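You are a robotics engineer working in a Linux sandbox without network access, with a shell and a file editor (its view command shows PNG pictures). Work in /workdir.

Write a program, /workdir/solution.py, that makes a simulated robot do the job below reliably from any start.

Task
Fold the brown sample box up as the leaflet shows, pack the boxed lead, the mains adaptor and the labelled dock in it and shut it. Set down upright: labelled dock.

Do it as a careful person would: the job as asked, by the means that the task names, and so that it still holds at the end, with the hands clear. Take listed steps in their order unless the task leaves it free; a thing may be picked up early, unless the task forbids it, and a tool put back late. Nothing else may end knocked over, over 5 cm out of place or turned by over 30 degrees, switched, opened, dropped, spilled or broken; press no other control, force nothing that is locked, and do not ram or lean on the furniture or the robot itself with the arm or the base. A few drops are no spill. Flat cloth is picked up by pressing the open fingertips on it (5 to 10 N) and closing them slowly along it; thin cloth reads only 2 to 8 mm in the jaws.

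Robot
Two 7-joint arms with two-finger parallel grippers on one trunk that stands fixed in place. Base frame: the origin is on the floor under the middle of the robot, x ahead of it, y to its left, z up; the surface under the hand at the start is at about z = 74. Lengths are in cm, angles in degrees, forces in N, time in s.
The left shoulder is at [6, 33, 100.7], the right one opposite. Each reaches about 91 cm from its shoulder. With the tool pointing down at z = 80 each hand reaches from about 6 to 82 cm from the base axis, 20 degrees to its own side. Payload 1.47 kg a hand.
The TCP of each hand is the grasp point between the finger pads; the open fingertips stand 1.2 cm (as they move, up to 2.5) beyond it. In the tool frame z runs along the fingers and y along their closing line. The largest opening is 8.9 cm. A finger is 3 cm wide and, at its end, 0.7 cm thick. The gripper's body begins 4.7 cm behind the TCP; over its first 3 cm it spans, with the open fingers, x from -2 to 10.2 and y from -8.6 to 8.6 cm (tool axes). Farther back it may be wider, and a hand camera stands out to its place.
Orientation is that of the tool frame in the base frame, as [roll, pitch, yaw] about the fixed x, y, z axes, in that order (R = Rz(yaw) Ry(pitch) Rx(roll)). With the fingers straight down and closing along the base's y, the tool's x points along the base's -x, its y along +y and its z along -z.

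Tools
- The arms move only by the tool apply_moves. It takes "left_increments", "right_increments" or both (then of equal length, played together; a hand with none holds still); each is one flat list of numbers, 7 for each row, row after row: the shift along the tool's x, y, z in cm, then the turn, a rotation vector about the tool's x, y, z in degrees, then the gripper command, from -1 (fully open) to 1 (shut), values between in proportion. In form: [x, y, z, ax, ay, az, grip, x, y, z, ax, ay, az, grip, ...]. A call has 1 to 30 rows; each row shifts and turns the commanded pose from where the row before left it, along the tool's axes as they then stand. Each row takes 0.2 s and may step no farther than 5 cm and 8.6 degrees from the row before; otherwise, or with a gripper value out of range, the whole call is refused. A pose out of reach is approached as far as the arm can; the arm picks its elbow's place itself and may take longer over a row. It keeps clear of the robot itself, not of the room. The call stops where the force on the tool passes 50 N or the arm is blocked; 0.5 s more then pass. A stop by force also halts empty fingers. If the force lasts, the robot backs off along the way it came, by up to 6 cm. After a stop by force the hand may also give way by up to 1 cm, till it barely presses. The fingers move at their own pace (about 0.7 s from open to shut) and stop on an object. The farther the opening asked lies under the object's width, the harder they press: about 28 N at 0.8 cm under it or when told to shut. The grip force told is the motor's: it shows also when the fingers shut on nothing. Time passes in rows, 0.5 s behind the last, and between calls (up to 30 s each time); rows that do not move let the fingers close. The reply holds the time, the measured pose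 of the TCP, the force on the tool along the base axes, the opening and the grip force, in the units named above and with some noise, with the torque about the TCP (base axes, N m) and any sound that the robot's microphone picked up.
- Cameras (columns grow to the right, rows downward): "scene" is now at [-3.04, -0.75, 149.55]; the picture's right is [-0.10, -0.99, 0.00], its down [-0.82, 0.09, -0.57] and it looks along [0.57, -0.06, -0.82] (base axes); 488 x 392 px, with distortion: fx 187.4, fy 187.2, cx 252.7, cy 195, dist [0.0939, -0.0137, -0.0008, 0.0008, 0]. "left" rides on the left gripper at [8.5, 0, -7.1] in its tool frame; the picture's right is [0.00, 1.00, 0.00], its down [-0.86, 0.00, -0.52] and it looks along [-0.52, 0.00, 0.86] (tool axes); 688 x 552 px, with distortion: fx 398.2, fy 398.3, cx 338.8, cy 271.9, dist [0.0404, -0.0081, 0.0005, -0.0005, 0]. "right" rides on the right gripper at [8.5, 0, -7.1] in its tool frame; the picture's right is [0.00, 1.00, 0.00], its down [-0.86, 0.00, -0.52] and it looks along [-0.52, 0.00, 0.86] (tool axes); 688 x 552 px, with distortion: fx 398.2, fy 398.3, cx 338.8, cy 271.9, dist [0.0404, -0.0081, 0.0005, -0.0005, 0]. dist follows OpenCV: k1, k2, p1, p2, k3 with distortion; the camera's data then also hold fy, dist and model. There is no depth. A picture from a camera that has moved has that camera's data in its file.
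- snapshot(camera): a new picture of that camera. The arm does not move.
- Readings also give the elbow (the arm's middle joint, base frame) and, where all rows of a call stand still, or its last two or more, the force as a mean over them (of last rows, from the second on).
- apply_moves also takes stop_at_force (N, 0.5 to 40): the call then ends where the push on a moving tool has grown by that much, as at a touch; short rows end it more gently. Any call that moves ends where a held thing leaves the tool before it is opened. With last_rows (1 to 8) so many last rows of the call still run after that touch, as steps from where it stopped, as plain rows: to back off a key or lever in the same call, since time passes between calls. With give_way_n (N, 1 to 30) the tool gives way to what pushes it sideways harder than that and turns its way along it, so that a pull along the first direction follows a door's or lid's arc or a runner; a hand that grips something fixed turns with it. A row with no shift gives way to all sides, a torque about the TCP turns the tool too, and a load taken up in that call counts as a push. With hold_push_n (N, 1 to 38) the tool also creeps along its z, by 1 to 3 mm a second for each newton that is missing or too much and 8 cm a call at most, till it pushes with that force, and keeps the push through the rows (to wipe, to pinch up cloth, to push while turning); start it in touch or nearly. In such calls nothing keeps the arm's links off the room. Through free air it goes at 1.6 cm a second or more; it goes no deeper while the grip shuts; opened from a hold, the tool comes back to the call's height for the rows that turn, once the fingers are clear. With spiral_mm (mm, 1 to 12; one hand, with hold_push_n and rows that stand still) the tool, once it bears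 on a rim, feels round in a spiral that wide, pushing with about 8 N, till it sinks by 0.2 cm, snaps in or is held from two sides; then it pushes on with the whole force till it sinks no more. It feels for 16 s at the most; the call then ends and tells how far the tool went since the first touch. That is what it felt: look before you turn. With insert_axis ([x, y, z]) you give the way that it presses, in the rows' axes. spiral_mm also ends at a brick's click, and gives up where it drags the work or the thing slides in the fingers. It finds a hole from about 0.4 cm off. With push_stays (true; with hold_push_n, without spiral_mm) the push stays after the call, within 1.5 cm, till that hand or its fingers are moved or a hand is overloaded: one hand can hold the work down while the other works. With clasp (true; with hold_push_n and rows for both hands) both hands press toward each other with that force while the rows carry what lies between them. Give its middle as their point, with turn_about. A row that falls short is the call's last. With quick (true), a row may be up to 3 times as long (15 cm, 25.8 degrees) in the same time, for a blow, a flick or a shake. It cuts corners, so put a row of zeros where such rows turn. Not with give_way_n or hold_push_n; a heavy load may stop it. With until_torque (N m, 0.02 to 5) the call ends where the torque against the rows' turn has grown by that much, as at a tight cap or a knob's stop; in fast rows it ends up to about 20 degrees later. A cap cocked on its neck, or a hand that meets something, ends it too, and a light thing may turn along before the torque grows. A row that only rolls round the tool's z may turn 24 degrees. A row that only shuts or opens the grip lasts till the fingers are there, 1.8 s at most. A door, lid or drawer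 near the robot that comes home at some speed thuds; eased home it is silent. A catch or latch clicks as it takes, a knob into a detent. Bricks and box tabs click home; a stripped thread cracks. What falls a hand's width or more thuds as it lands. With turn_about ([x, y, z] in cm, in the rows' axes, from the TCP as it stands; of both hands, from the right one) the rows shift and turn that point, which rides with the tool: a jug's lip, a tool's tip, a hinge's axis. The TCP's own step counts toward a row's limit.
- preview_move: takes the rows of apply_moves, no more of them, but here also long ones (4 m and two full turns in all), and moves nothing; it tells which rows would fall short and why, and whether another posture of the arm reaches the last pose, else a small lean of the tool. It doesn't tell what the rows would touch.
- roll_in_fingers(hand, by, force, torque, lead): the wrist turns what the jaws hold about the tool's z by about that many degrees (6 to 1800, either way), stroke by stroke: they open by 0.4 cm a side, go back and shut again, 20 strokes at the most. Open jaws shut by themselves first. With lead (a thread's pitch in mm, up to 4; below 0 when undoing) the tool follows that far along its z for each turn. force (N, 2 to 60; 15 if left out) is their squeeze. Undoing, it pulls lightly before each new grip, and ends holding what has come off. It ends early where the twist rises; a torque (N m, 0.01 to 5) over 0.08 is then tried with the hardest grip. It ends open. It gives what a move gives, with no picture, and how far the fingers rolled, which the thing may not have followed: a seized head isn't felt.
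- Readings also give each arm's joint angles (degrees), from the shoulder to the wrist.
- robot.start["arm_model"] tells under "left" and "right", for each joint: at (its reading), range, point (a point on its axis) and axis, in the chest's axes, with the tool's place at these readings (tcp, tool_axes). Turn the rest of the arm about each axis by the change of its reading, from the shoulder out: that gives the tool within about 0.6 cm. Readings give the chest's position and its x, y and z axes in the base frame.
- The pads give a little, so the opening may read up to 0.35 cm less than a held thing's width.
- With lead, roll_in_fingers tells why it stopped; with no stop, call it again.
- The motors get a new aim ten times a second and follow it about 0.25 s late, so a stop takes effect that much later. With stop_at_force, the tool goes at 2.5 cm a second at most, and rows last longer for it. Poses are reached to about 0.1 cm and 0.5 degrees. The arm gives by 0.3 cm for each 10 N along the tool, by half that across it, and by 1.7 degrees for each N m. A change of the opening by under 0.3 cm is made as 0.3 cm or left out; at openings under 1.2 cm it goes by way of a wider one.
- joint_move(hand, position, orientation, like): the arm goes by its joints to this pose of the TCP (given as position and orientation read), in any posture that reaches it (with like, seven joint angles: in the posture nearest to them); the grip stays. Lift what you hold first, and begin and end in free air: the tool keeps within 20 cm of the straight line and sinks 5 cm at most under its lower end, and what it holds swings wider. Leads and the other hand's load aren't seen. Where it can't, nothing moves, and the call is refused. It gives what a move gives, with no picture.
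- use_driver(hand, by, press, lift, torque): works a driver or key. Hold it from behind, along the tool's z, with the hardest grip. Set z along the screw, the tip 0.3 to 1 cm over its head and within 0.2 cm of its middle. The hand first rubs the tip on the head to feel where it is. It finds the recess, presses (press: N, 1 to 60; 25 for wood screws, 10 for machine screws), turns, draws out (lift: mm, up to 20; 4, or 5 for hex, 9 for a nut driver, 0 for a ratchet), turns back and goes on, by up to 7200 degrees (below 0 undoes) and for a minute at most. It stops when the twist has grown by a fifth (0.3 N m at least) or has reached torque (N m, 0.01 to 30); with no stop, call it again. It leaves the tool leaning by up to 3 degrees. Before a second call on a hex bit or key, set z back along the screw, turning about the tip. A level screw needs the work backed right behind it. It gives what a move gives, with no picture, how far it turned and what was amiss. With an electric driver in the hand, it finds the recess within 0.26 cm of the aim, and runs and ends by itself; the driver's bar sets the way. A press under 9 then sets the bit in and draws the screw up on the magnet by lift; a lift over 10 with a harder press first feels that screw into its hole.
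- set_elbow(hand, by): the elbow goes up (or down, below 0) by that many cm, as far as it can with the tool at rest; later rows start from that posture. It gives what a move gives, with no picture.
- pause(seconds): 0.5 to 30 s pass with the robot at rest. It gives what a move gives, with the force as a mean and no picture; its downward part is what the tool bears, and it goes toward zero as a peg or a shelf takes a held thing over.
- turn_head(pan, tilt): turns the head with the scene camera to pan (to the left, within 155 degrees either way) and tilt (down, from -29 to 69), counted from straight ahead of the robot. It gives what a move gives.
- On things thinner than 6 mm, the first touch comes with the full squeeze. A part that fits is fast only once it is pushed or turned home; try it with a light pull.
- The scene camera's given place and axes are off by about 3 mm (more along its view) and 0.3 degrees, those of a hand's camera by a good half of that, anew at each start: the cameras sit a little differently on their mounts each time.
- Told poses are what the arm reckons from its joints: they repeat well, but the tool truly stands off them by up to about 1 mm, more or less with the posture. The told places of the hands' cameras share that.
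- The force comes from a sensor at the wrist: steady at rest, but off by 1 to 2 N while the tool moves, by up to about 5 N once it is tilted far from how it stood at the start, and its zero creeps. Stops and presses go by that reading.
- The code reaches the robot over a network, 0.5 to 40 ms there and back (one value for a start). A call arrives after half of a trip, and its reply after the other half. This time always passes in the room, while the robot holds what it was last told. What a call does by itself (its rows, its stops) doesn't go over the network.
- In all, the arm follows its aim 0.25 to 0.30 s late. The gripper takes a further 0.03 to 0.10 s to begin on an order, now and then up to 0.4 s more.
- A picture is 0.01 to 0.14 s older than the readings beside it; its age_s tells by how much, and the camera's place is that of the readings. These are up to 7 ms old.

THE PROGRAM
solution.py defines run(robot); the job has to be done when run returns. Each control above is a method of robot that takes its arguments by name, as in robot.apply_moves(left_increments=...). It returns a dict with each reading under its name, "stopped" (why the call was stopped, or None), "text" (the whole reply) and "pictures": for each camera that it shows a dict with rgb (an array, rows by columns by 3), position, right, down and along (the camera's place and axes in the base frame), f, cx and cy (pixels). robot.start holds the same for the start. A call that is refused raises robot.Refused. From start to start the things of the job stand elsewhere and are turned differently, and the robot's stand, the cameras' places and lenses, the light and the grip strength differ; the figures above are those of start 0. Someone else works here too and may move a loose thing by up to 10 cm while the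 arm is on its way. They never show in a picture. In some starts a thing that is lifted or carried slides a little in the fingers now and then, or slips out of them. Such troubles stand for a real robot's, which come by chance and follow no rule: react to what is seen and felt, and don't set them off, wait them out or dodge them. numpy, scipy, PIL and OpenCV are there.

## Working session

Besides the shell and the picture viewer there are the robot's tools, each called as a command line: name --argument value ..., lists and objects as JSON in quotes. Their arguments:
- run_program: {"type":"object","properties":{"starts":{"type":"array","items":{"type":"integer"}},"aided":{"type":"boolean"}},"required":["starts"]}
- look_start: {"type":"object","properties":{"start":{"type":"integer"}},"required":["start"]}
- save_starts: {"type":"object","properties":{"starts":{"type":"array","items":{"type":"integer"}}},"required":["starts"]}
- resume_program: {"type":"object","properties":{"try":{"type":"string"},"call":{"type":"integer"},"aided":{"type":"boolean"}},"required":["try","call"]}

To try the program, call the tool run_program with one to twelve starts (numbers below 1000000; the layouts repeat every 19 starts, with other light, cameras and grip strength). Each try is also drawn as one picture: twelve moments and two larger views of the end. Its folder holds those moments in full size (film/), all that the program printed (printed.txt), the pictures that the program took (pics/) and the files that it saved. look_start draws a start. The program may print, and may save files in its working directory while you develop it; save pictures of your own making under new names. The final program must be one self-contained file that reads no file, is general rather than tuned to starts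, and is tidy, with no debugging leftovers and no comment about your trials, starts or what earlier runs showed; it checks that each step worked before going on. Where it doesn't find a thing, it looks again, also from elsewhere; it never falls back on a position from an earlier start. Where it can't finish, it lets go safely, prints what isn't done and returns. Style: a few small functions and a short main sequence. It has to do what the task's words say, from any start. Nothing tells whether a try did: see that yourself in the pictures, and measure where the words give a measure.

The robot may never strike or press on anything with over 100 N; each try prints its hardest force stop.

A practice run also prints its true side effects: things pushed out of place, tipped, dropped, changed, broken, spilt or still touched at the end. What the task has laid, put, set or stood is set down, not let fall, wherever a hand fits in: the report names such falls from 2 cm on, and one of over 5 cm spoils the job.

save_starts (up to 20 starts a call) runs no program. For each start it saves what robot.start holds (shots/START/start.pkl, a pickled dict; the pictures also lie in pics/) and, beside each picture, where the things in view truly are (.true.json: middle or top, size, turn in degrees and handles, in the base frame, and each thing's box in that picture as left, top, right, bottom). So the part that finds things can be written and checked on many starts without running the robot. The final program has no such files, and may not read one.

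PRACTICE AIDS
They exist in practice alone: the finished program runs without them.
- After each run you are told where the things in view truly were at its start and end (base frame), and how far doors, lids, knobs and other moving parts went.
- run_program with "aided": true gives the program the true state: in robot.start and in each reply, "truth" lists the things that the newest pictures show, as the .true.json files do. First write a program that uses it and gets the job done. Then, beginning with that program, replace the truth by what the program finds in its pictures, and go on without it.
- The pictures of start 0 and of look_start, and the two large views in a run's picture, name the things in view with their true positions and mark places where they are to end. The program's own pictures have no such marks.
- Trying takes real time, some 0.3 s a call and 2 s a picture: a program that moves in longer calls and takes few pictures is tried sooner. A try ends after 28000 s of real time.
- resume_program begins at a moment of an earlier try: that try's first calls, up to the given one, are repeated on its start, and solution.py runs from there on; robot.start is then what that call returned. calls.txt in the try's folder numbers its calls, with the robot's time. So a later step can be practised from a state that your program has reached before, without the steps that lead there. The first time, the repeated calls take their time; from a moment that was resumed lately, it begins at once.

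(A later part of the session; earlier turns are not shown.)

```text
truly, parts that move: brown sample box lid flap turns from 90 (shut) to 0 (open) degrees: -0 at the start, -0 to -0 on the way, 0 at the end; brown sample box right lid wing turns from 90 (shut) to 0 (open) degrees: 0 at the start, 0 to 0 on the way, 0 at the end; brown sample box lid turns from 90 (shut) to 0 (open) degrees: 0 at the start, 0 to 0 on the way, -0 at the end; brown sample box back wall turns from 90 (shut) to 0 (open) degrees: -0 at the start, -0 to -0 on the way, -0 at the end; brown sample box right back ear turns from 90 (shut) to 0 (open) degrees: 0 at the start, 0 to 0 on the way, 0 at the end; brown sample box right side turns from 90 (shut) to 0 (open) degrees: 0 at the start, 0 to 0 on the way, 0 at the end; brown sample box left back ear turns from 90 (shut) to 0 (open) degrees: 0 at the start, 0 to 0 on the way, 0 at the end; brown sample box front wall turns from 90 (shut) to 0 (open) degrees: -0 at the start, -0 to -0 on the way, 0 at the end
Not yet: stopped in row 5 (left hand): the force on the tool passed its limit at 77 N (the readings are from after the stop); the commanded pose is now the measured one
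Not yet: stopped in row 4 (left hand): the force on the tool passed its limit at 65 N (the readings are from after the stop); the commanded pose is now the measured one
Not yet: stopped in row 4 (left hand): the force on the tool passed its limit at 52 N (the readings are from after the stop); the commanded pose is now the measured one
Not yet: stopped in row 3 (left hand): the force on the tool passed its limit at 50 N (the readings are from after the stop); the commanded pose is now the measured one
TROUBLE stopped in row 3 (left hand): the force on the tool passed its limit at 50 N (the readings are from after the stop); the commanded pose is now the measured one
t=258 calls=124 (46.7,25.5,91.9) err(-0.0,0.1,-0.1) tilt 0/0

start 2: the program ran to its end; ended at 1191 s after 560 calls; force stops 2, the hardest at 54 N; side effects: none; picture: runs/047_start2/film.png
truly, at the start (base frame, cm): brown sample box middle [49.3, 22.7, 74.1], turned 144.0 degrees; boxed lead middle [60.9, -31.2, 75.4], turned -94.0 degrees; brown sample box inside top [49.2, 22.6, 74.3], turned 144.0 degrees; mains adaptor middle [52.7, -30.3, 75.7], turned -99.0 degrees; labelled dock middle [44.3, -29.4, 76.8], turned -92.0 degrees; brown sample box back wall middle [42.2, 13.2, 74.1], turned to -0.0 degrees (shut 90.0, open 0.0); brown sample box lid middle [35.5, 4.1, 74.1], turned to 0.0 degrees (shut 90.0, open 0.0); brown sample box right back ear middle [31.1, 22.1, 74.1], turned to 0.0 degrees (shut 90.0, open 0.0); brown sample box left back ear middle [54.1, 5.1, 74.1], turned to 0.0 degrees (shut 90.0, open 0.0); brown sample box right side middle [37.7, 31.2, 74.1], turned to 0.0 degrees (shut 90.0, open 0.0); brown sample box left side middle [60.8, 14.2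, 74.1], turned to 0.0 degrees (shut 90.0, open 0.0); brown sample box right lid wing middle [24.7, 11.6, 74.1], turned to 0.0 degrees (shut 90.0, open 0.0); brown sample box left lid wing middle [45.9, -4.0, 74.1], turned to 0.0 degrees (shut 90.0, open 0.0); yellow tray middle [52.7, -30.3, 74.6], turned -96.0 degrees; brown sample box front wall middle [56.3, 32.2, 74.1], turned to -0.0 degrees (shut 90.0, open 0.0); brown sample box lid flap middle [29.1, -4.7, 74.1], turned to -0.0 degrees (shut 90.0, open 0.0)
truly, at the end (base frame, cm): brown sample box middle [43.3, 21.0, 74.1], turned 180.0 degrees; boxed lead middle [47.3, 21.1, 75.3], turned -90.0 degrees; mains adaptor middle [39.4, 24.4, 75.6], turned -90.0 degrees; labelled dock middle [39.1, 17.9, 76.7], turned 1.0 degrees; yellow tray middle [52.7, -30.3, 74.6], turned -96.0 degrees; brown sample box lid flap middle [43.2, -8.5, 86.6], turned to 56.7 degrees (shut 90.0, open 0.0); brown sample box wall top middle [43.4, 29.3, 80.5], turned to 88.9 degrees (shut 90.0, open 0.0); brown sample box left lid wing middle [53.9, -0.1, 82.8], turned to 91.9 degrees (shut 90.0, open 0.0); brown sample box front wall middle [43.4, 29.7, 77.3], turned to 89.6 degrees (shut 90.0, open 0.0); polishing cloth middle [79.4, -42.8, 76.2], its own corners [[79.2, -40.5, 74.3], [69.8, -43.6, 74.1], [81.6, -39.5, 79.1], [90.9, -44.0, 74.1]], 19% lying open; brown sample box inner wall middle [43.4, 28.9, 77.4], turned to 90.4 degrees (shut 90.0, open 0.0); brown sample box lid middle [43.3, -0.7, 80.4], turned to -1.3 degrees (shut 90.0, open 0.0); brown sample box right lid wing middle [32.6, 0.0, 82.8], turned to 90.8 degrees (shut 90.0, open 0.0); grey t-shirt middle [77.8, 56.6, 78.4], its own corners (two of the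 hem, then the upper outer ends) [[78.5, 47.3, 74.3], [75.9, 57.7, 74.2], [90.2, 48.6, 75.2], [71.8, 49.8, 74.1]], the middle of its top edge [80.9, 67.6, 74.4], 12% lying open
truly, parts that move: brown sample box back wall turns from 90 (shut) to 0 (open) degrees: -0 at the start, -5.9 to 78 on the way, 26.5 at the end; brown sample box lid turns from 90 (shut) to 0 (open) degrees: 0 at the start, -1.4 to 4.2 on the way, -1.3 at the end; brown sample box right back ear turns from 90 (shut) to 0 (open) degrees: 0 at the start, -47.4 to 145.4 on the way, 84.8 at the end; brown sample box left back ear turns from 90 (shut) to 0 (open) degrees: 0 at the start, -27.9 to 142.5 on the way, 83.6 at the end; brown sample box right side turns from 90 (shut) to 0 (open) degrees: 0 at the start, 0 to 151.9 on the way, 89.7 at the end; brown sample box left side turns from 90 (shut) to 0 (open) degrees: 0 at the start, 0 to 147.2 on the way, 89.5 at the end; brown sample box right lid wing turns from 90 (shut) to 0 (open) degrees: 0 at the start, 0 to 154.4 on the way, 90.8 at the end; brown sample box left lid wing turns from 90 (shut) to 0 (open) degrees: 0 at the start, 0 to 156.2 on the way, 91.9 at the end
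Not yet: stopped in row 3 (left hand): the force on the tool passed its limit at 54 N (the readings are from after the stop); the commanded pose is now the measured one
Not yet: stopped in row 4 (left hand): the force on the tool passed its limit at 53 N (the readings are from after the stop); the commanded pose is now the measured one
Not yet: it does not stay as it should
Not yet: it is not to be seen
Not yet: it is not to be seen
Not yet: it is not to be seen
Not yet: it is not to be seen
^^^^^^^^
  File "solution.py", line 594, in insist
    print("Not yet:", trouble)
    ~~~~~^^^^^^^^^^^^^^^^^^^^^
  File "solution.py", line 1202, in print
    if len(FAILS) >= MAXFAIL: raise RuntimeError("too many")
                              ^^^^^^^^^^^^^^^^^^^^^^^^^^^^^^
RuntimeError: too many

t=1190 calls=560 (43.3,20.9,90.7) err(0.0,-0.1,0.7) tilt 0/0 fr=88/90 to=90/89 in=90/90 ba=24/26 fl=56/57 s+=91/90 w+=91/91 e++=85/90 e-+=85/85 s-=89/90 w-=91/92 e+-=85/90 e--=86/84

start 3: the program ran to its end; ended at 1205 s after 541 calls; force stops 2, the hardest at 53 N; side effects: none; picture: runs/047_start3/film.png
truly, at the start (base frame, cm): brown sample box middle [47.6, 16.8, 74.1], turned -151.0 degrees; boxed lead middle [41.6, -42.3, 75.4], turned 121.0 degrees; brown sample box inside top [47.7, 16.6, 74.3], turned -151.0 degrees; mains adaptor middle [48.8, -38.3, 75.7], turned 116.0 degrees; labelled dock middle [56.3, -34.3, 76.8], turned 123.0 degrees; brown sample box right back ear middle [40.5, 0.0, 74.1], turned to 0.0 degrees (shut 90.0, open 0.0); brown sample box back wall middle [53.3, 6.4, 74.1], turned to -0.0 degrees (shut 90.0, open 0.0); brown sample box right side middle [35.0, 9.9, 74.1], turned to 0.0 degrees (shut 90.0, open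 0.0); brown sample box right lid wing middle [47.5, -10.1, 74.1], turned to 0.0 degrees (shut 90.0, open 0.0); brown sample box lid middle [58.8, -3.4, 74.1], turned to 0.0 degrees (shut 90.0, open 0.0); brown sample box left back ear middle [65.5, 13.9, 74.1], turned to 0.0 degrees (shut 90.0, open 0.0); brown sample box right front ear middle [29.6, 19.7, 74.1], turned to -0.0 degrees (shut 90.0, open 0.0); brown sample box front wall middle [41.8, 27.1, 74.1], turned to -0.0 degrees (shut 90.0, open 0.0); brown sample box left side middle [60.1, 23.7, 74.1], turned to 0.0 degrees (shut 90.0, open 0.0); brown sample box left lid wing middle [70.5, 2.6, 74.1], turned to 0.0 degrees (shut 90.0, open 0.0); brown sample box lid flap middle [64.0, -12.9, 74.1], turned to -0.0 degrees (shut 90.0, open 0.0)
truly, at the end (base frame, cm): yellow tray middle [48.9, -38.5, 74.6], turned 118.0 degrees; brown sample box wall top middle [43.4, 29.6, 80.4], turned to 94.4 degrees (shut 90.0, open 0.0); brown sample box front wall middle [43.4, 30.0, 77.3], turned to 89.6 degrees (shut 90.0, open 0.0); brown sample box inner wall middle [43.4, 29.3, 77.3], turned to 85.9 degrees (shut 90.0, open 0.0); brown sample box lid flap middle [43.4, 28.8, 77.2], turned to 85.2 degrees (shut 90.0, open 0.0); brown sample box lid middle [43.2, 20.6, 80.2], turned to 93.7 degrees (shut 90.0, open 0.0); polishing cloth middle [84.4, -47.8, 76.2], its own corners [[84.2, -45.5, 74.3], [74.8, -48.6, 74.1], [86.6, -44.5, 79.1], [95.9, -49.1, 74.1]], 19% lying open; brown sample box right side middle [32.1, 21.4, 77.3], turned to 89.8 degrees (shut 90.0, open 0.0); brown sample box right lid wing middle [32.5, 21.0, 77.7], turned to 90.4 degrees (shut 90.0, open 0.0)
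truly, parts that move: brown sample box right back ear turns from 90 (shut) to 0 (open) degrees: 0 at the start, -46.8 to 145.7 on the way, 89.5 at the end; brown sample box back wall turns from 90 (shut) to 0 (open) degrees: -0 at the start, -5.8 to 90.4 on the way, 88.1 at the end; brown sample box right side turns from 90 (shut) to 0 (open) degrees: 0 at the start, 0 to 151.7 on the way, 89.8 at the end; brown sample box right lid wing turns from 90 (shut) to 0 (open) degrees: 0 at the start, 0 to 153.8 on the way, 90.4 at the end; brown sample box lid turns from 90 (shut) to 0 (open) degrees: 0 at the start, -1.2 to 93.7 on the way, 93.7 at the end; brown sample box left back ear turns from 90 (shut) to 0 (open) degrees: 0 at the start, -28.7 to 141.8 on the way, 89.5 at the end; brown sample box right front ear turns from 90 (shut) to 0 (open) degrees: -0 at the start, -46.8 to 145.9 on the way, 89.6 at the end; brown sample box front wall turns from 90 (shut) to 0 (open) degrees: -0 at the start, -0 to 90.5 on the way, 89.6 at the end
Not yet: stopped in row 3 (left hand): the force on the tool passed its limit at 50 N (the readings are from after the stop); the commanded pose is now the measured one
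Not yet: stopped in row 3 (left hand): the force on the tool passed its limit at 53 N (the readings are from after the stop); the commanded pose is now the measured one
Not yet: stopped in row 5 (right hand): the held thing left the tool; the commanded pose is now the measured one
DONE
t=1204 calls=541 (43.3,21.4,89.3) err(0.1,0.1,0.3) tilt 0/0 fr=91/90 to=90/94 in=90/86 ba=90/88 li=91/94 fl=87/85 s+=91/90 w+=91/90 e++=86/90 e-+=86/90 s-=91/90 w-=92/91 e+-=86/90 e--=86/90

start 4: the program ran to its end; ended at 609 s after 287 calls; force stops 4, the hardest at 50 N; side effects: sample box is still touched; picture: runs/047_start4/film.png
truly, at the start (base frame, cm): brown sample box middle [47.7, 21.6, 74.1], turned -176.0 degrees; boxed lead middle [46.5, -40.1, 75.4], turned -144.0 degrees; brown sample box inside top [47.7, 21.4, 74.3], turned -176.0 degrees; mains adaptor middle [41.9, -33.3, 75.7], turned -149.0 degrees; labelled dock middle [37.1, -26.3, 76.8], turned -142.0 degrees; brown sample box lid middle [49.3, -1.5, 74.1], turned to 0.0 degrees (shut 90.0, open 0.0); yellow tray middle [41.9, -33.3, 74.6], turned -146.0 degrees; brown sample box back wall middle [48.5, 9.8, 74.1], turned to -0.0 degrees (shut 90.0, open 0.0); brown sample box right lid wing middle [36.2, -2.8, 74.1], turned to 0.0 degrees (shut 90.0, open 0.0); brown sample box right back ear middle [34.2, 9.4, 74.1], turned to 0.0 degrees (shut 90.0, open 0.0); brown sample box lid flap middle [50.1, -12.3, 74.1], turned to -0.0 degrees (shut 90.0, open 0.0); brown sample box left lid wing middle [62.5, -0.9, 74.1], turned to 0.0 degrees (shut 90.0, open 0.0); brown sample box left back ear middle [62.8, 11.4, 74.1], turned to 0.0 degrees (shut 90.0, open 0.0); brown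 sample box right side middle [33.4, 20.6, 74.1], turned to 0.0 degrees (shut 90.0, open 0.0); polishing cloth middle [74.4, -42.8, 76.2], its own corners [[74.2, -40.5, 74.3], [64.8, -43.6, 74.1], [76.6, -39.5, 79.1], [85.9, -44.0, 74.1]], 19% lying open; box leaflet middle [77.3, 12.2, 87.3], turned -90.0 degrees
truly, at the end (base frame, cm): brown sample box middle [45.0, 26.8, 74.1], turned -179.0 degrees; boxed lead middle [46.5, -40.1, 75.4], turned -144.0 degrees; brown sample box inside top [45.0, 26.6, 74.3], turned -179.0 degrees; mains adaptor middle [41.9, -33.3, 75.7], turned -149.0 degrees; labelled dock middle [37.1, -26.3, 76.8], turned -142.0 degrees; brown sample box back wall middle [45.2, 14.9, 74.1], turned to 0.0 degrees (shut 90.0, open 0.0); brown sample box right side middle [33.8, 26.6, 77.3], turned to 89.0 degrees (shut 90.0, open 0.0); brown sample box right back ear middle [32.7, 15.6, 77.3], turned to -25.5 degrees (shut 90.0, open 0.0); brown sample box left side middle [59.3, 26.9, 74.1], turned to 0.0 degrees (shut 90.0, open 0.0); brown sample box left back ear middle [59.5, 15.7, 74.2], turned to 1.2 degrees (shut 90.0, open 0.0); brown sample box front wall middle [44.9, 38.6, 74.2], turned to 0.0 degrees (shut 90.0, open 0.0); brown sample box lid middle [45.3, 3.6, 74.2], turned to -0.0 degrees (shut 90.0, open 0.0); brown sample box right front ear middle [32.4, 37.6, 77.3], turned to -25.5 degrees (shut 90.0, open 0.0); brown sample box wall top middle [44.8, 42.1, 74.2], turned to -0.0 degrees (shut 90.0, open 0.0); brown sample box left front ear middle [59.2, 38.2, 74.2], turned to 1.3 degrees (shut 90.0, open 0.0); brown sample box right lid wing middle [32.2, 3.1, 74.2], turned to 0.0 degrees (shut 90.0, open 0.0)
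truly, parts that move: brown sample box lid turns from 90 (shut) to 0 (open) degrees: 0 at the start, 0 to 0 on the way, -0 at the end; brown sample box back wall turns from 90 (shut) to 0 (open) degrees: -0 at the start, -0 to -0 on the way, 0 at the end; brown sample box right lid wing turns from 90 (shut) to 0 (open) degrees: 0 at the start, 0 to 0 on the way, 0 at the end; brown sample box right back ear turns from 90 (shut) to 0 (open) degrees: 0 at the start, -50.4 to 0.7 on the way, -25.5 at the end; brown sample box lid flap turns from 90 (shut) to 0 (open) degrees: -0 at the start, -0 to -0 on the way, 0 at the end; brown sample box left lid wing turns from 90 (shut) to 0 (open) degrees: 0 at the start, 0 to 0 on the way, 0 at the end; brown sample box left back ear turns from 90 (shut) to 0 (open) degrees: 0 at the start, 0 to 1.2 on the way, 1.2 at the end; brown sample box right side turns from 90 (shut) to 0 (open) degrees: 0 at the start, 0 to 152.7 on the way, 89 at the end
Not yet: stopped in row 3 (left hand): the force on the tool passed its limit at 50 N (the readings are from after the stop); the commanded pose is now the measured one
Not yet: it does not stay as it should
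Not yet: stopped in row 4 (left hand): the force on the tool passed its limit at 50 N (the readings are from after the stop); the commanded pose is now the measured one
Not yet: it does not stay as it should
Not yet: stopped in row 4 (left hand): the force on the tool passed its limit at 50 N (the readings are from after the stop); the commanded pose is now the measured one
Not yet: stopped in row 4 (left hand): the force on the tool passed its limit at 50 N (the readings are from after the stop); the commanded pose is now the measured one
Not yet: it does not stay as it should
^^^^^^^^
  File "solution.py", line 594, in insist
    print("Not yet:", trouble)
    ~~~~~^^^^^^^^^^^^^^^^^^^^^
  File "solution.py", line 1202, in print
    if len(FAILS) >= MAXFAIL: raise RuntimeError("too many")
                              ^^^^^^^^^^^^^^^^^^^^^^^^^^^^^^
RuntimeError: too many

t=609 calls=287 (45.1,26.7,90.6) err(0.1,-0.1,-0.4) tilt 0/0 s+=89/89 e++=-27/-26 e-+=-26/-26

start 5: the program ran to its end; ended at 982 s after 452 calls; force stops 1, the hardest at 67 N; side effects: pressed on wally+ with the arm or base; picture: runs/047_start5/film.png
truly, at the start (base frame, cm): brown sample box middle [42.7, 27.3, 74.1], turned 170.0 degrees; boxed lead middle [48.0, -22.5, 75.4], turned -30.0 degrees; brown sample box inside top [42.7, 27.1, 74.3], turned 170.0 degrees; mains adaptor middle [43.7, -29.5, 75.7], turned -35.0 degrees; labelled dock middle [39.2, -36.8, 76.8], turned -28.0 degrees; brown sample box back wall middle [40.8, 15.6, 74.1], turned to -0.0 degrees (shut 90.0, open 0.0); brown sample box left back ear middle [55.0, 13.8, 74.1], turned to 0.0 degrees (shut 90.0, open 0.0); brown sample box left side middle [56.8, 24.9, 74.1], turned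 to 0.0 degrees (shut 90.0, open 0.0); yellow tray middle [43.7, -29.5, 74.6], turned -32.0 degrees; brown sample box lid middle [38.9, 4.5, 74.1], turned to 0.0 degrees (shut 90.0, open 0.0); brown sample box front wall middle [44.7, 38.9, 74.1], turned to -0.0 degrees (shut 90.0, open 0.0); brown sample box right back ear middle [26.8, 18.5, 74.1], turned to 0.0 degrees (shut 90.0, open 0.0); brown sample box left lid wing middle [51.8, 1.9, 74.1], turned to 0.0 degrees (shut 90.0, open 0.0); brown sample box left front ear middle [58.7, 36.0, 74.1], turned to -0.0 degrees (shut 90.0, open 0.0); brown sample box right side middle [28.6, 29.6, 74.1], turned to 0.0 degrees (shut 90.0, open 0.0); brown sample box wall top middle [45.3, 42.4, 74.1], turned to -0.0 degrees (shut 90.0, open 0.0)
truly, at the end (base frame, cm): brown sample box middle [42.9, 20.8, 74.1], turned 179.0 degrees; boxed lead middle [46.7, 21.2, 75.3], turned 89.0 degrees; brown sample box inside top [42.9, 20.6, 74.3], turned 179.0 degrees; mains adaptor middle [39.1, 24.3, 75.6], turned 89.0 degrees; labelled dock middle [39.2, -36.8, 76.8], turned -28.0 degrees; brown sample box lid flap middle [42.3, -8.5, 86.8], turned to 57.1 degrees (shut 90.0, open 0.0); yellow tray middle [43.7, -29.5, 74.6], turned -32.0 degrees; polishing cloth middle [74.4, -37.8, 76.2], its own corners [[74.2, -35.4, 74.3], [64.8, -38.6, 74.1], [76.6, -34.5, 79.1], [85.9, -39.0, 74.1]], 19% lying open; brown sample box wall top middle [43.1, 29.1, 80.5], turned to 87.5 degrees (shut 90.0, open 0.0); brown sample box left lid wing middle [53.1, -0.4, 82.9], turned to 91.5 degrees (shut 90.0, open 0.0); brown sample box front wall middle [43.1, 29.4, 77.3], turned to 89.6 degrees (shut 90.0, open 0.0); brown sample box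 inner wall middle [43.1, 28.7, 77.4], turned to 91.8 degrees (shut 90.0, open 0.0); brown sample box lid middle [42.4, -0.9, 80.5], turned to -1.3 degrees (shut 90.0, open 0.0); grey t-shirt middle [72.7, 61.7, 78.4], its own corners (two of the hem, then the upper outer ends) [[73.5, 52.3, 74.3], [70.9, 62.7, 74.2], [85.2, 53.6, 75.2], [66.8, 54.9, 74.1]], the middle of its top edge [75.9, 72.6, 74.4], 12% lying open; brown sample box right lid wing middle [31.8, 0.1, 82.9], turned to 90.6 degrees (shut 90.0, open 0.0)
truly, parts that move: brown sample box back wall turns from 90 (shut) to 0 (open) degrees: -0 at the start, -0.1 to 78.3 on the way, 26.9 at the end; brown sample box left back ear turns from 90 (shut) to 0 (open) degrees: 0 at the start, -39.9 to 145.1 on the way, 84.6 at the end; brown sample box left side turns from 90 (shut) to 0 (open) degrees: 0 at the start, 0 to 150.1 on the way, 89.5 at the end; brown sample box lid turns from 90 (shut) to 0 (open) degrees: 0 at the start, -1.3 to 1.5 on the way, -1.3 at the end; brown sample box front wall turns from 90 (shut) to 0 (open) degrees: -0 at the start, -1.1 to 90.7 on the way, 89.6 at the end; brown sample box right back ear turns from 90 (shut) to 0 (open) degrees: 0 at the start, -48.5 to 145 on the way, 84.6 at the end; brown sample box left lid wing turns from 90 (shut) to 0 (open) degrees: 0 at the start, 0 to 155.6 on the way, 91.5 at the end; brown sample box left front ear turns from 90 (shut) to 0 (open) degrees: -0 at the start, -40 to 142.4 on the way, 89.6 at the end
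Not yet: stopped in row 3 (left hand): the force on the tool passed its limit at 67 N (the readings are from after the stop); the commanded pose is now the measured one
Not yet: stopped in row 9 (right hand): the arm was blocked (forearm on something outside); the commanded pose is now the measured one
Not yet: stopped in row 10 (right hand): the arm was blocked (forearm on something outside); the commanded pose is now the measured one
Not yet: stopped in row 10 (right hand): the arm was blocked (forearm on something outside); the commanded pose is now the measured one
Not yet: stopped in row 10 (right hand): the arm was blocked (forearm on something outside); the commanded pose is now the measured one
Not yet: stopped in row 10 (right hand): the arm was blocked (forearm on something outside); the commanded pose is now the measured one
TROUBLE stopped in row 10 (right hand): the arm was blocked (forearm on something outside); the commanded pose is now the measured one
t=980 calls=452 (42.9,21.0,89.2) err(-0.0,0.2,0.2) tilt 0/0 fr=90/90 to=90/88 in=90/92 ba=25/27 fl=57/57 s+=90/90 w+=91/91 e++=83/90 e-+=85/85 s-=90/90 w-=90/92 e+-=84/90 e--=86/85

start 7: the program ran to its end; ended at 1170 s after 529 calls; force stops 2, the hardest at 53 N; side effects: none; picture: runs/047_start7/film.png
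truly, at the start (base frame, cm): brown sample box middle [53.5, 25.0, 74.1], turned 178.0 degrees; boxed lead middle [59.9, -33.2, 75.4], turned -141.0 degrees; brown sample box inside top [53.4, 24.8, 74.3], turned 178.0 degrees; mains adaptor middle [55.0, -26.6, 75.7], turned -146.0 degrees; labelled dock middle [49.9, -19.8, 76.8], turned -139.0 degrees; brown sample box right back ear middle [38.8, 14.1, 74.1], turned to 0.0 degrees (shut 90.0, open 0.0); brown sample box right side middle [39.1, 25.4, 74.1], turned to 0.0 degrees (shut 90.0, open 0.0); brown sample box back wall middle [53.1, 13.2, 74.1], turned to -0.0 degrees (shut 90.0, open 0.0); yellow tray middle [55.0, -26.6, 74.6], turned -143.0 degrees; brown sample box right front ear middle [39.5, 36.6, 74.1], turned to -0.0 degrees (shut 90.0, open 0.0); brown sample box right lid wing middle [39.7, 1.8, 74.1], turned to 0.0 degrees (shut 90.0, open 0.0); brown sample box lid flap middle [52.5, -9.0, 74.1], turned to -0.0 degrees (shut 90.0, open 0.0); brown sample box lid middle [52.8, 1.9, 74.1], turned to 0.0 degrees (shut 90.0, open 0.0); brown sample box front wall middle [53.8, 36.8, 74.1], turned to -0.0 degrees (shut 90.0, open 0.0); brown sample box wall top middle [53.9, 40.3, 74.1], turned to -0.0 degrees (shut 90.0, open 0.0); brown sample box left back ear middle [67.4, 13.3, 74.1], turned to 0.0 degrees (shut 90.0, open 0.0)
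truly, at the end (base frame, cm): yellow tray middle [55.0, -26.6, 74.6], turned -143.0 degrees; brown sample box wall top middle [43.3, 29.4, 80.4], turned to 94.7 degrees (shut 90.0, open 0.0); brown sample box front wall middle [43.3, 29.7, 77.3], turned to 89.6 degrees (shut 90.0, open 0.0); brown sample box inner wall middle [43.3, 29.1, 77.3], turned to 85.6 degrees (shut 90.0, open 0.0); brown sample box lid flap middle [43.3, 28.6, 77.1], turned to 84.7 degrees (shut 90.0, open 0.0); polishing cloth middle [84.4, -37.8, 76.2], its own corners [[84.2, -35.5, 74.3], [74.8, -38.6, 74.1], [86.6, -34.5, 79.1], [95.9, -39.1, 74.1]], 19% lying open; brown sample box lid middle [43.2, 20.3, 80.1], turned to 94.1 degrees (shut 90.0, open 0.0)
truly, parts that move: brown sample box right back ear turns from 90 (shut) to 0 (open) degrees: 0 at the start, -46.6 to 145 on the way, 89.5 at the end; brown sample box right side turns from 90 (shut) to 0 (open) degrees: 0 at the start, 0 to 151.6 on the way, 89.8 at the end; brown sample box back wall turns from 90 (shut) to 0 (open) degrees: -0 at the start, -5.5 to 90.4 on the way, 88.1 at the end; brown sample box right front ear turns from 90 (shut) to 0 (open) degrees: -0 at the start, -46.6 to 143.6 on the way, 89.6 at the end; brown sample box right lid wing turns from 90 (shut) to 0 (open) degrees: 0 at the start, 0 to 154.1 on the way, 90.5 at the end; brown sample box lid flap turns from 90 (shut) to 0 (open) degrees: -0 at the start, -0 to 114 on the way, 84.7 at the end; brown sample box lid turns from 90 (shut) to 0 (open) degrees: 0 at the start, -1.8 to 94.1 on the way, 94.1 at the end; brown sample box front wall turns from 90 (shut) to 0 (open) degrees: -0 at the start, -0.7 to 90.5 on the way, 89.6 at the end
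Not yet: stopped in row 4 (left hand): the force on the tool passed its limit at 50 N (the readings are from after the stop); the commanded pose is now the measured one
Not yet: stopped in row 2 (left hand): the force on the tool passed its limit at 53 N (the readings are from after the stop); the commanded pose is now the measured one
DONE
t=1168 calls=529 (42.4,21.3,90.1) err(-0.8,0.3,1.1) tilt 0/0 fr=90/90 to=90/95 in=90/86 ba=90/88 li=91/94 fl=87/85 s+=90/90 w+=92/90 e++=86/90 e-+=86/90 s-=86/90 w-=92/92 e+-=86/90 e--=87/90

start 8: the program ran to its end; ended at 1102 s after 487 calls; force stops 1, the hardest at 51 N; side effects: none; picture: runs/047_start8/film.png
truly, at the start (base frame, cm): brown sample box middle [35.4, 20.0, 74.1], turned 178.0 degrees; boxed lead middle [29.3, -26.8, 75.4], turned 2.0 degrees; brown sample box inside top [35.4, 19.8, 74.3], turned 178.0 degrees; mains adaptor middle [29.3, -35.0, 75.7], turned -3.0 degrees; labelled dock middle [29.2, -43.5, 76.8], turned 4.0 degrees; brown sample box left back ear middle [49.4, 8.3, 74.1], turned to 0.0 degrees (shut 90.0, open 0.0); brown sample box back wall middle [35.1, 8.2, 74.1], turned to -0.0 degrees (shut 90.0, open 0.0); brown sample box left lid wing middle [47.9, -3.9, 74.1], turned to 0.0 degrees (shut 90.0, open 0.0); brown sample box left side middle [49.7, 19.6, 74.1], turned to 0.0 degrees (shut 90.0, open 0.0); brown sample box lid middle [34.8, -3.1, 74.1], turned to 0.0 degrees (shut 90.0, open 0.0); brown sample box left front ear middle [50.0, 30.9, 74.1], turned to -0.0 degrees (shut 90.0, open 0.0); brown sample box lid flap middle [34.5, -14.0, 74.1], turned to -0.0 degrees (shut 90.0, open 0.0); brown sample box right back ear middle [20.8, 9.1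, 74.1], turned to 0.0 degrees (shut 90.0, open 0.0); brown sample box front wall middle [35.7, 31.8, 74.1], turned to -0.0 degrees (shut 90.0, open 0.0); yellow tray middle [29.3, -35.0, 74.6], turned 0.0 degrees; brown sample box right lid wing middle [21.6, -3.2, 74.1], turned to 0.0 degrees (shut 90.0, open 0.0)
truly, at the end (base frame, cm): brown sample box middle [43.3, 20.9, 74.1], turned 180.0 degrees; boxed lead middle [47.1, 21.5, 75.3], turned 90.0 degrees; brown sample box inside top [43.3, 20.7, 74.3], turned 180.0 degrees; mains adaptor middle [39.4, 24.7, 75.6], turned 90.0 degrees; labelled dock middle [29.2, -43.5, 76.8], turned 4.0 degrees; brown sample box lid flap middle [43.1, -8.6, 86.6], turned to 56.4 degrees (shut 90.0, open 0.0); polishing cloth middle [74.4, -42.8, 76.2], its own corners [[74.2, -40.5, 74.3], [64.8, -43.6, 74.1], [76.6, -39.5, 79.1], [85.9, -44.0, 74.1]], 19% lying open; brown sample box wall top middle [43.3, 29.2, 80.5], turned to 88.7 degrees (shut 90.0, open 0.0); brown sample box left lid wing middle [53.8, -0.2, 82.8], turned to 90.6 degrees (shut 90.0, open 0.0); yellow tray middle [29.3, -35.0, 74.6], turned 0.0 degrees; brown sample box front wall middle [43.3, 29.5, 77.3], turned to 89.6 degrees (shut 90.0, open 0.0); brown sample box inner wall middle [43.3, 28.8, 77.4], turned to 90.7 degrees (shut 90.0, open 0.0); brown sample box lid middle [43.2, -0.8, 80.4], turned to -1.1 degrees (shut 90.0, open 0.0); grey t-shirt middle [72.8, 56.6, 78.4], its own corners (two of the hem, then the upper outer ends) [[73.5, 47.3, 74.3], [70.9, 57.7, 74.2], [85.2, 48.6, 75.2], [66.8, 49.8, 74.1]], the middle of its top edge [75.9, 67.6, 74.4], 12% lying open; brown sample box right lid wing middle [32.5, -0.1, 82.8], turned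 to 90.5 degrees (shut 90.0, open 0.0); box leaflet middle [81.4, -4.2, 87.3], turned -73.0 degrees
truly, parts that move: brown sample box left back ear turns from 90 (shut) to 0 (open) degrees: 0 at the start, -29.6 to 144.5 on the way, 84.2 at the end; brown sample box back wall turns from 90 (shut) to 0 (open) degrees: -0 at the start, -5.5 to 77.7 on the way, 26.4 at the end; brown sample box left lid wing turns from 90 (shut) to 0 (open) degrees: 0 at the start, 0 to 154 on the way, 90.6 at the end; brown sample box left side turns from 90 (shut) to 0 (open) degrees: 0 at the start, 0 to 147.6 on the way, 89.4 at the end; brown sample box lid turns from 90 (shut) to 0 (open) degrees: 0 at the start, -1.2 to 4 on the way, -1.1 at the end; brown sample box left front ear turns from 90 (shut) to 0 (open) degrees: -0 at the start, -29.6 to 145.2 on the way, 89.6 at the end; brown sample box lid flap turns from 90 (shut) to 0 (open) degrees: -0 at the start, -0 to 99.3 on the way, 56.4 at the end; brown sample box right back ear turns from 90 (shut) to 0 (open) degrees: 0 at the start, -47.8 to 145.5 on the way, 84.9 at the end
Not yet: left hand out of reach, approached as far as the arm can: row 1 (row 1: the arm would meet the robot's body; short by 0.4 cm and 0.0 degrees)
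Not yet: left hand out of reach, approached as far as the arm can: row 1 (row 1: the arm would meet the robot's body; short by 0.5 cm and 0.0 degrees)
Not yet: left hand out of reach, approached as far as the arm can: row 1 (row 1: the arm would meet the robot's body; short by 0.5 cm and 0.0 degrees)
Not yet: stopped in row 5 (left hand): the force on the tool passed its limit at 51 N (the readings are from after the stop); the commanded pose is now the measured one
Not yet: stopped in row 10 (right hand): the arm was blocked (forearm on something outside); the commanded pose is now the measured one
Not yet: stopped in row 10 (right hand): the arm was blocked (forearm on something outside); the commanded pose is now the measured one
Not yet: stopped in row 10 (right hand): the arm was blocked (forearm on something outside); the commanded pose is now the measured one
^^^^^^^^
  File "solution.py", line 594, in insist
    print("Not yet:", trouble)
    ~~~~~^^^^^^^^^^^^^^^^^^^^^
  File "solution.py", line 1202, in print
    if len(FAILS) >= MAXFAIL: raise RuntimeError("too many")
                              ^^^^^^^^^^^^^^^^^^^^^^^^^^^^^^
RuntimeError: too many

t=1100 calls=487 (43.2,20.8,90.1) err(-0.1,-0.1,0.1) tilt 0/0 fr=88/90 to=90/89 in=90/91 ba=25/26 fl=53/56 s+=90/89 w+=91/90 e++=86/90 e-+=86/85 s-=91/89 w-=91/91 e+-=86/90 e--=87/84

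start 10: the program ran to its end; ended at 1234 s after 595 calls; force stops 0; side effects: none; picture: runs/047_start10/film.png
truly, at the start (base frame, cm): brown sample box middle [57.1, 26.3, 74.1], turned -20.0 degrees; boxed lead middle [58.2, -38.2, 75.4], turned -167.0 degrees; brown sample box inside top [57.1, 26.5, 74.3], turned -20.0 degrees; mains adaptor middle [56.7, -30.2, 75.7], turned -172.0 degrees; labelled dock middle [55.0, -21.8, 76.8], turned -165.0 degrees; yellow tray middle [56.7, -30.2, 74.6], turned -169.0 degrees; brown sample box left front ear middle [39.7, 20.8, 74.1], turned to -0.0 degrees (shut 90.0, open 0.0); brown sample box front wall middle [52.9, 15.2, 74.1], turned to -0.0 degrees (shut 90.0, open 0.0); brown sample box wall top middle [51.7, 12.0, 74.1], turned to 0.0 degrees (shut 90.0, open 0.0); brown sample box inner wall middle [50.5, 8.8, 74.1], turned to 0.0 degrees (shut 90.0, open 0.0); brown sample box left side middle [43.6, 31.3, 74.1], turned to 0.0 degrees (shut 90.0, open 0.0); brown sample box right front ear middle [66.5, 10.8, 74.1], turned to -0.0 degrees (shut 90.0, open 0.0); brown sample box left back ear middle [47.6, 41.9, 74.1], turned to 0.0 degrees (shut 90.0, open 0.0); brown sample box back wall middle [61.2, 37.4, 74.1], turned to -0.0 degrees (shut 90.0, open 0.0); brown sample box right side middle [70.5, 21.3, 74.1], turned to 0.0 degrees (shut 90.0, open 0.0)
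truly, at the end (base frame, cm): brown sample box middle [46.8, 1.5, 74.1], turned 1.0 degrees; boxed lead middle [50.9, 1.5, 75.3], turned -90.0 degrees; brown sample box inside top [46.8, 1.7, 74.3], turned 1.0 degrees; mains adaptor middle [42.9, -1.8, 75.6], turned -89.0 degrees; labelled dock middle [43.0, 4.9, 76.7], turned -179.0 degrees; yellow tray middle [56.7, -30.2, 74.6], turned -169.0 degrees; brown sample box lid flap middle [46.3, 30.9, 86.7], turned to 56.7 degrees (shut 90.0, open 0.0); brown sample box wall top middle [46.9, -6.8, 80.5], turned to 84.4 degrees (shut 90.0, open 0.0); brown sample box front wall middle [46.9, -7.1, 77.3], turned to 89.6 degrees (shut 90.0, open 0.0); brown sample box inner wall middle [46.9, -6.4, 77.4], turned to 94.9 degrees (shut 90.0, open 0.0); brown sample box left lid wing middle [35.8, 22.3, 82.9], turned to 91.1 degrees (shut 90.0, open 0.0); brown sample box right side middle [58.0, 1.7, 77.3], turned to 89.2 degrees (shut 90.0, open 0.0); brown sample box lid middle [46.4, 23.2, 80.5], turned to -1.2 degrees (shut 90.0, open 0.0); brown sample box right lid wing middle [57.1, 22.7, 82.9], turned to 91.6 degrees (shut 90.0, open 0.0); brown sample box left side middle [35.6, 1.4, 77.3], turned to 89.2 degrees (shut 90.0, open 0.0)
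truly, parts that move: brown sample box left front ear turns from 90 (shut) to 0 (open) degrees: -0 at the start, -38.7 to 142.8 on the way, 89.6 at the end; brown sample box front wall turns from 90 (shut) to 0 (open) degrees: -0 at the start, -6.8 to 90.8 on the way, 89.6 at the end; brown sample box wall top turns from 90 (shut) to 0 (open) degrees: 0 at the start, -0.1 to 90.2 on the way, 84.4 at the end; brown sample box inner wall turns from 90 (shut) to 0 (open) degrees: 0 at the start, 0 to 114.3 on the way, 94.9 at the end; brown sample box left side turns from 90 (shut) to 0 (open) degrees: 0 at the start, 0 to 149.7 on the way, 89.2 at the end; brown sample box right front ear turns from 90 (shut) to 0 (open) degrees: -0 at the start, -27.9 to 141.7 on the way, 89.6 at the end; brown sample box left back ear turns from 90 (shut) to 0 (open) degrees: 0 at the start, -38.7 to 146.3 on the way, 85.3 at the end; brown sample box back wall turns from 90 (shut) to 0 (open) degrees: -0 at the start, -1.9 to 78.2 on the way, 26.6 at the end
Not yet: it does not stay as it should
Not yet: it is not to be seen
Not yet: it is not to be seen
Not yet: it is not to be seen
Not yet: it is not to be seen
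TROUBLE it is not to be seen
t=1233 calls=595 (46.8,1.8,-89.3) err(0.0,0.3,-0.3) tilt 0/0 fr=87/90 to=89/84 in=90/95 ba=26/27 fl=57/57 s+=90/89 w+=93/92 e++=86/90 e-+=87/84 s-=89/89 w-=92/91 e+-=85/90 e--=88/85

start 11: the program ran to its end; ended at 1261 s after 594 calls; force stops 1, the hardest at 50 N; side effects: none; picture: runs/047_start11/film.png
truly, at the start (base frame, cm): brown sample box middle [59.5, 28.0, 74.1], turned 142.0 degrees; boxed lead middle [65.7, -38.3, 75.4], turned -175.0 degrees; brown sample box inside top [59.4, 27.9, 74.3], turned 142.0 degrees; mains adaptor middle [65.3, -30.1, 75.7], turned 180.0 degrees; labelled dock middle [64.9, -21.6, 76.8], turned -173.0 degrees; brown sample box right lid wing middle [34.8, 17.4, 74.1], turned to 0.0 degrees (shut 90.0, open 0.0); brown sample box lid flap middle [38.8, 1.1, 74.1], turned to -0.0 degrees (shut 90.0, open 0.0); brown sample box lid middle [45.4, 9.7, 74.1], turned to -0.0 degrees (shut 90.0, open 0.0); brown sample box left lid wing middle [55.6, 1.4, 74.1], turned to 0.0 degrees (shut 90.0, open 0.0); brown sample box right back ear middle [41.3, 27.8, 74.1], turned to 0.0 degrees (shut 90.0, open 0.0); brown sample box back wall middle [52.3, 18.7, 74.1], turned to -0.0 degrees (shut 90.0, open 0.0); yellow tray middle [65.3, -30.1, 74.6], turned -177.0 degrees; brown sample box right side middle [48.2, 36.8, 74.1], turned to 0.0 degrees (shut 90.0, open 0.0); brown sample box left back ear middle [64.0, 10.4, 74.1], turned to 0.0 degrees (shut 90.0, open 0.0)
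truly, at the end (base frame, cm): brown sample box middle [47.7, 16.6, 74.1], turned 179.0 degrees; boxed lead middle [51.7, 17.0, 75.3], turned -90.0 degrees; brown sample box inside top [47.7, 16.4, 74.3], turned 179.0 degrees; mains adaptor middle [44.1, 20.1, 75.6], turned -90.0 degrees; labelled dock middle [44.2, 13.5, 76.7], turned 180.0 degrees; brown sample box lid flap middle [47.4, -12.9, 86.5], turned to 55.9 degrees (shut 90.0, open 0.0); yellow tray middle [65.3, -30.1, 74.6], turned -177.0 degrees; brown sample box left lid wing middle [58.1, -4.5, 82.8], turned to 91.7 degrees (shut 90.0, open 0.0); brown sample box lid middle [47.5, -5.1, 80.4], turned to -1.3 degrees (shut 90.0, open 0.0); brown sample box right lid wing middle [36.8, -4.3, 82.8], turned to 89.9 degrees (shut 90.0, open 0.0); brown sample box wall top middle [47.8, 25.0, 80.5], turned to 89.5 degrees (shut 90.0, open 0.0); brown sample box front wall middle [47.8, 25.3, 77.3], turned to 89.6 degrees (shut 90.0, open 0.0); brown sample box inner wall middle [47.8, 24.6, 77.4], turned to 89.9 degrees (shut 90.0, open 0.0)
truly, parts that move: brown sample box right lid wing turns from 90 (shut) to 0 (open) degrees: 0 at the start, 0 to 153 on the way, 89.9 at the end; brown sample box lid flap turns from 90 (shut) to 0 (open) degrees: -0 at the start, -0 to 98.7 on the way, 55.9 at the end; brown sample box lid turns from 90 (shut) to 0 (open) degrees: -0 at the start, -2 to 4.3 on the way, -1.3 at the end; brown sample box left lid wing turns from 90 (shut) to 0 (open) degrees: 0 at the start, 0 to 156 on the way, 91.7 at the end; brown sample box right back ear turns from 90 (shut) to 0 (open) degrees: 0 at the start, -40.1 to 145 on the way, 84.5 at the end; brown sample box back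 wall turns from 90 (shut) to 0 (open) degrees: -0 at the start, -6.7 to 78.8 on the way, 26.3 at the end; brown sample box right side turns from 90 (shut) to 0 (open) degrees: 0 at the start, 0 to 150 on the way, 89.7 at the end; brown sample box left back ear turns from 90 (shut) to 0 (open) degrees: 0 at the start, -32.6 to 141.8 on the way, 83.5 at the end
Not yet: stopped in row 4 (left hand): the force on the tool passed its limit at 50 N (the readings are from after the stop); the commanded pose is now the measured one
Not yet: it does not stay as it should
Not yet: it is not to be seen
Not yet: it is not to be seen
Not yet: it is not to be seen
Not yet: it is not to be seen
TROUBLE it is not to be seen
t=1259 calls=594 (48.0,16.5,89.4) err(0.3,-0.1,0.4) tilt 0/0 fr=88/90 to=90/90 in=90/90 ba=25/26 fl=54/56 s+=90/90 w+=90/90 e++=86/90 e-+=85/84 s-=93/90 w-=94/92 e+-=86/90 e--=86/84

start 12: the program ran to its end; ended at 1241 s after 577 calls; force stops 2, the hardest at 51 N; side effects: none; picture: runs/047_start12/film.png
truly, at the start (base frame, cm): brown sample box middle [57.3, 33.4, 74.1], turned 162.0 degrees; boxed lead middle [39.7, -37.8, 75.4], turned 160.0 degrees; brown sample box inside top [57.3, 33.3, 74.3], turned 162.0 degrees; mains adaptor middle [42.7, -30.2, 75.7], turned 155.0 degrees; labelled dock middle [45.9, -22.3, 76.8], turned 162.0 degrees; brown sample box back wall middle [53.7, 22.2, 74.1], turned to -0.0 degrees (shut 90.0, open 0.0); brown sample box lid middle [50.2, 11.4, 74.1], turned to 0.0 degrees (shut 90.0, open 0.0); brown sample box right back ear middle [40.3, 27.1, 74.1], turned to 0.0 degrees (shut 90.0, open 0.0); brown sample box right lid wing middle [37.6, 15.1, 74.1], turned to 0.0 degrees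 (shut 90.0, open 0.0); yellow tray middle [42.7, -30.2, 74.6], turned 158.0 degrees; brown sample box left back ear middle [67.5, 18.3, 74.1], turned to 0.0 degrees (shut 90.0, open 0.0); brown sample box left lid wing middle [62.6, 7.0, 74.1], turned to 0.0 degrees (shut 90.0, open 0.0); brown sample box lid flap middle [46.9, 1.1, 74.1], turned to -0.0 degrees (shut 90.0, open 0.0); brown sample box right side middle [43.7, 37.8, 74.1], turned to 0.0 degrees (shut 90.0, open 0.0); brown sample box left side middle [70.9, 29.0, 74.1], turned to 0.0 degrees (shut 90.0, open 0.0); brown sample box front wall middle [61.0, 44.7, 74.1], turned to -0.0 degrees (shut 90.0, open 0.0)
truly, at the end (base frame, cm): brown sample box middle [43.3, 20.7, 74.1], turned 180.0 degrees; boxed lead middle [47.1, 20.8, 75.3], turned -90.0 degrees; brown sample box inside top [43.3, 20.5, 74.3], turned 180.0 degrees; mains adaptor middle [39.4, 24.0, 75.6], turned -90.0 degrees; labelled dock middle [39.4, 17.5, 76.7], turned 180.0 degrees; brown sample box lid flap middle [43.1, -8.8, 86.5], turned to 56.7 degrees (shut 90.0, open 0.0); yellow tray middle [42.8, -30.2, 74.6], turned 158.0 degrees; brown sample box left lid wing middle [53.8, -0.4, 82.8], turned to 90.9 degrees (shut 90.0, open 0.0); brown sample box wall top middle [43.3, 29.0, 80.5], turned to 78.8 degrees (shut 90.0, open 0.0); polishing cloth middle [79.4, -37.8, 76.2], its own corners [[79.2, -35.5, 74.3], [69.8, -38.6, 74.1], [81.6, -34.5, 79.1], [90.9, -39.0, 74.1]], 19% lying open; brown sample box front wall middle [43.3, 29.3, 77.3], turned to 89.7 degrees (shut 90.0, open 0.0); brown sample box lid middle [43.1, -1.1, 80.4], turned to -1.2 degrees (shut 90.0, open 0.0); brown sample box inner wall middle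 [43.3, 28.6, 77.5], turned to 100.4 degrees (shut 90.0, open 0.0); brown sample box right lid wing middle [32.4, -0.3, 82.8], turned to 89.7 degrees (shut 90.0, open 0.0); grey t-shirt middle [77.8, 61.6, 78.4], its own corners (two of the hem, then the upper outer ends) [[78.5, 52.3, 74.3], [75.9, 62.7, 74.2], [90.2, 53.6, 75.2], [71.8, 54.8, 74.1]], the middle of its top edge [80.9, 72.6, 74.4], 12% lying open
truly, parts that move: brown sample box back wall turns from 90 (shut) to 0 (open) degrees: -0 at the start, -5.9 to 77.5 on the way, 26.2 at the end; brown sample box lid turns from 90 (shut) to 0 (open) degrees: 0 at the start, -1.2 to 4.2 on the way, -1.2 at the end; brown sample box right back ear turns from 90 (shut) to 0 (open) degrees: 0 at the start, -47.9 to 143.3 on the way, 83.2 at the end; brown sample box right lid wing turns from 90 (shut) to 0 (open) degrees: 0 at the start, 0 to 152.7 on the way, 89.7 at the end; brown sample box left back ear turns from 90 (shut) to 0 (open) degrees: 0 at the start, -34.1 to 142.6 on the way, 83 at the end; brown sample box left lid wing turns from 90 (shut) to 0 (open) degrees: 0 at the start, 0 to 154.4 on the way, 90.9 at the end; brown sample box lid flap turns from 90 (shut) to 0 (open) degrees: -0 at the start, -0 to 99.7 on the way, 56.7 at the end; brown sample box right side turns from 90 (shut) to 0 (open) degrees: 0 at the start, 0 to 152 on the way, 88.8 at the end
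Not yet: stopped in row 4 (left hand): the force on the tool passed its limit at 50 N (the readings are from after the stop); the commanded pose is now the measured one
Not yet: stopped in row 4 (left hand): the force on the tool passed its limit at 51 N (the readings are from after the stop); the commanded pose is now the measured one
Not yet: it does not stay as it should
Not yet: it is not to be seen
Not yet: it is not to be seen
Not yet: it is not to be seen
Not yet: it is not to be seen
^^^^^^^^
  File "solution.py", line 594, in insist
    print("Not yet:", trouble)
    ~~~~~^^^^^^^^^^^^^^^^^^^^^
  File "solution.py", line 1202, in print
    if len(FAILS) >= MAXFAIL: raise RuntimeError("too many")
                              ^^^^^^^^^^^^^^^^^^^^^^^^^^^^^^
RuntimeError: too many

t=1240 calls=577 (43.2,20.7,89.6) err(-0.1,-0.0,-0.4) tilt 0/0 fr=91/90 to=90/79 in=90/100 ba=26/26 fl=56/57 s+=89/89 w+=90/90 e++=87/90 e-+=85/83 s-=92/89 w-=94/91 e+-=87/90 e--=86/83
```

```bash
cd /workdir; for r in runs/047_*; do echo $r; grep -B1 "Not yet\|TROUBLE" $r/log.txt | grep -v "^--\|^##" | grep -v "FIT" | cut -c1-60 | tr '\n' ';'; echo; grep "STOP.*passed its limit" $r/log.txt | cut -c1-110; done
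```

```text
runs/047_start1

61 128s apply  prise<bend<fold_sides l[26.9 26.7 76.4] F[0.3 0.8 1.4] w0.0/22  STOP stopped in row 5 (left han
79 166s apply  prise<bend<fold_sides l[27.  27.1 76.4] F[-1.4  1.1  5.2] w0.0/21  STOP stopped in row 4 (left 
97 204s apply  prise<bend<fold_sides l[27.2 27.4 76.4] F[-1.   0.6  4.3] w0.0/22  STOP stopped in row 4 (left 
115 242s apply  prise<bend<fold_sides l[27.6 27.7 76.4] F[-2.5  1.2  6.8] w0.0/22  STOP stopped in row 3 (left
runs/047_start10
   ITEM labelled dock score 0.69 (42.9,0.8,89) ([43.0, 4.9, ;
runs/047_start11
   ITEM labelled dock score 0.00 (64.9,-21.8,97) ([44.2, 13.;
276 635s apply  roll_inner_wall<roll<fold_front l[55.8 33.5 79.1] F[-0.3  1.2  2.8] w2.1/24 {to=90 in=74} STOP
runs/047_start12
   ITEM labelled dock score 0.52 (39.4,16.9,89) ([39.4, 17.5;  File "solution.py", line 594, in insist;    print("Not yet:", trouble);  File "solution.py", line 594, in insist;    print("Not yet:", trouble);
234 555s apply  roll_inner_wall<roll<fold_front l[48.4 34.4 78.6] F[-19.3  -8.1  45. ] w2.2/23 {to=88 in=77} S
264 621s apply  roll_inner_wall<roll<fold_front l[49.5 35.1 77.6] F[-14.8  -5.   48.1] w1.9/18 {in=96} STOP st
runs/047_start2
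   ITEM labelled dock score 0.53 (39.4,18.7,90) ([39.1, 17.9;  File "solution.py", line 594, in insist;    print("Not yet:", trouble);  File "solution.py", line 594, in insist;    print("Not yet:", trouble);
225 526s apply  roll_inner_wall<roll<fold_front l[48.9 34.2 77.5] F[-1.1  0.2  2.7] w2.2/22 {to=80 in=88} STOP
257 595s apply  roll_inner_wall<roll<fold_front l[49.7 35.1 77.6] F[-11.6  -1.7  49.8] w1.0/22 {to=71} STOP st
runs/047_start3

60 126s apply  prise<bend<fold_sides l[32.2 27.7 76.5] F[-2.7 -0.3 10.1] w0.0/21  STOP stopped in row 3 (left 
241 562s apply  roll_inner_wall<roll<fold_front l[53.3 34.7 77.6] F[ 1.1  0.6 -0.4] w2.2/23 {to=81 in=87} STOP
runs/047_start4
  File "solution.py", line 594, in insist;    print("Not yet:", trouble);  File "solution.py", line 594, in insist;    print("Not yet:", trouble);
45 93s apply  prise<bend<fold_sides l[25.4 27.1 76.5] F[-2.2  1.   6.3] w0.0/0  STOP stopped in row 3 (left ha
115 246s apply  prise<bend<fold_sides l[27.4 28.2 76.8] F[1.8 1.2 5.3] w0.0/1 {e++=1} STOP stopped in row 4 (l
227 486s apply  prise<bend<fold_sides l[62.2 28.9 76.8] F[-2.9  0.   4.9] w0.0/1  STOP stopped in row 4 (left 
250 532s apply  prise<bend<fold_sides l[62.5 29.3 76.8] F[-0.3  0.9  3.5] w0.0/0 {e+-=1 e--=1} STOP stopped in
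runs/047_start5

211 487s apply  roll_inner_wall<roll<fold_front l[46.3 34.9 77.6] F[ 0.5 -0.5  6.1] w1.0/27 {fr=90 in=110} STO
runs/047_start6
15 38s apply  rise<park<survey r[34.1  5.2 76.8] F[-0.6 -0.5;
15 38s apply  rise<park<survey r[34.1  5.2 76.8] F[-0.6 -0.5  3. ] w0.0/0 {in=1 box[ 42.3  18.5  74.2 -30.    
runs/047_start7

45 90s apply  prise<bend<fold_sides l[33.  29.5 76.4] F[-1.4 -0.   4.7] w0.0/23  STOP stopped in row 4 (left h
242 556s apply  roll_inner_wall<roll<fold_front l[54.6 36.1 77.6] F[-1.1  0.8  2.4] w2.2/23 {to=82 in=86} STOP
runs/047_start8
  File "solution.py", line 594, in insist;    print("Not yet:", trouble);  File "solution.py", line 594, in insist;    print("Not yet:", trouble);
252 590s apply  roll_inner_wall<roll<fold_front l[44.6 34.5 77.6] F[-12.5  -5.5  48.1] w2.0/24 {to=78 in=92} S
runs/047_start9
```

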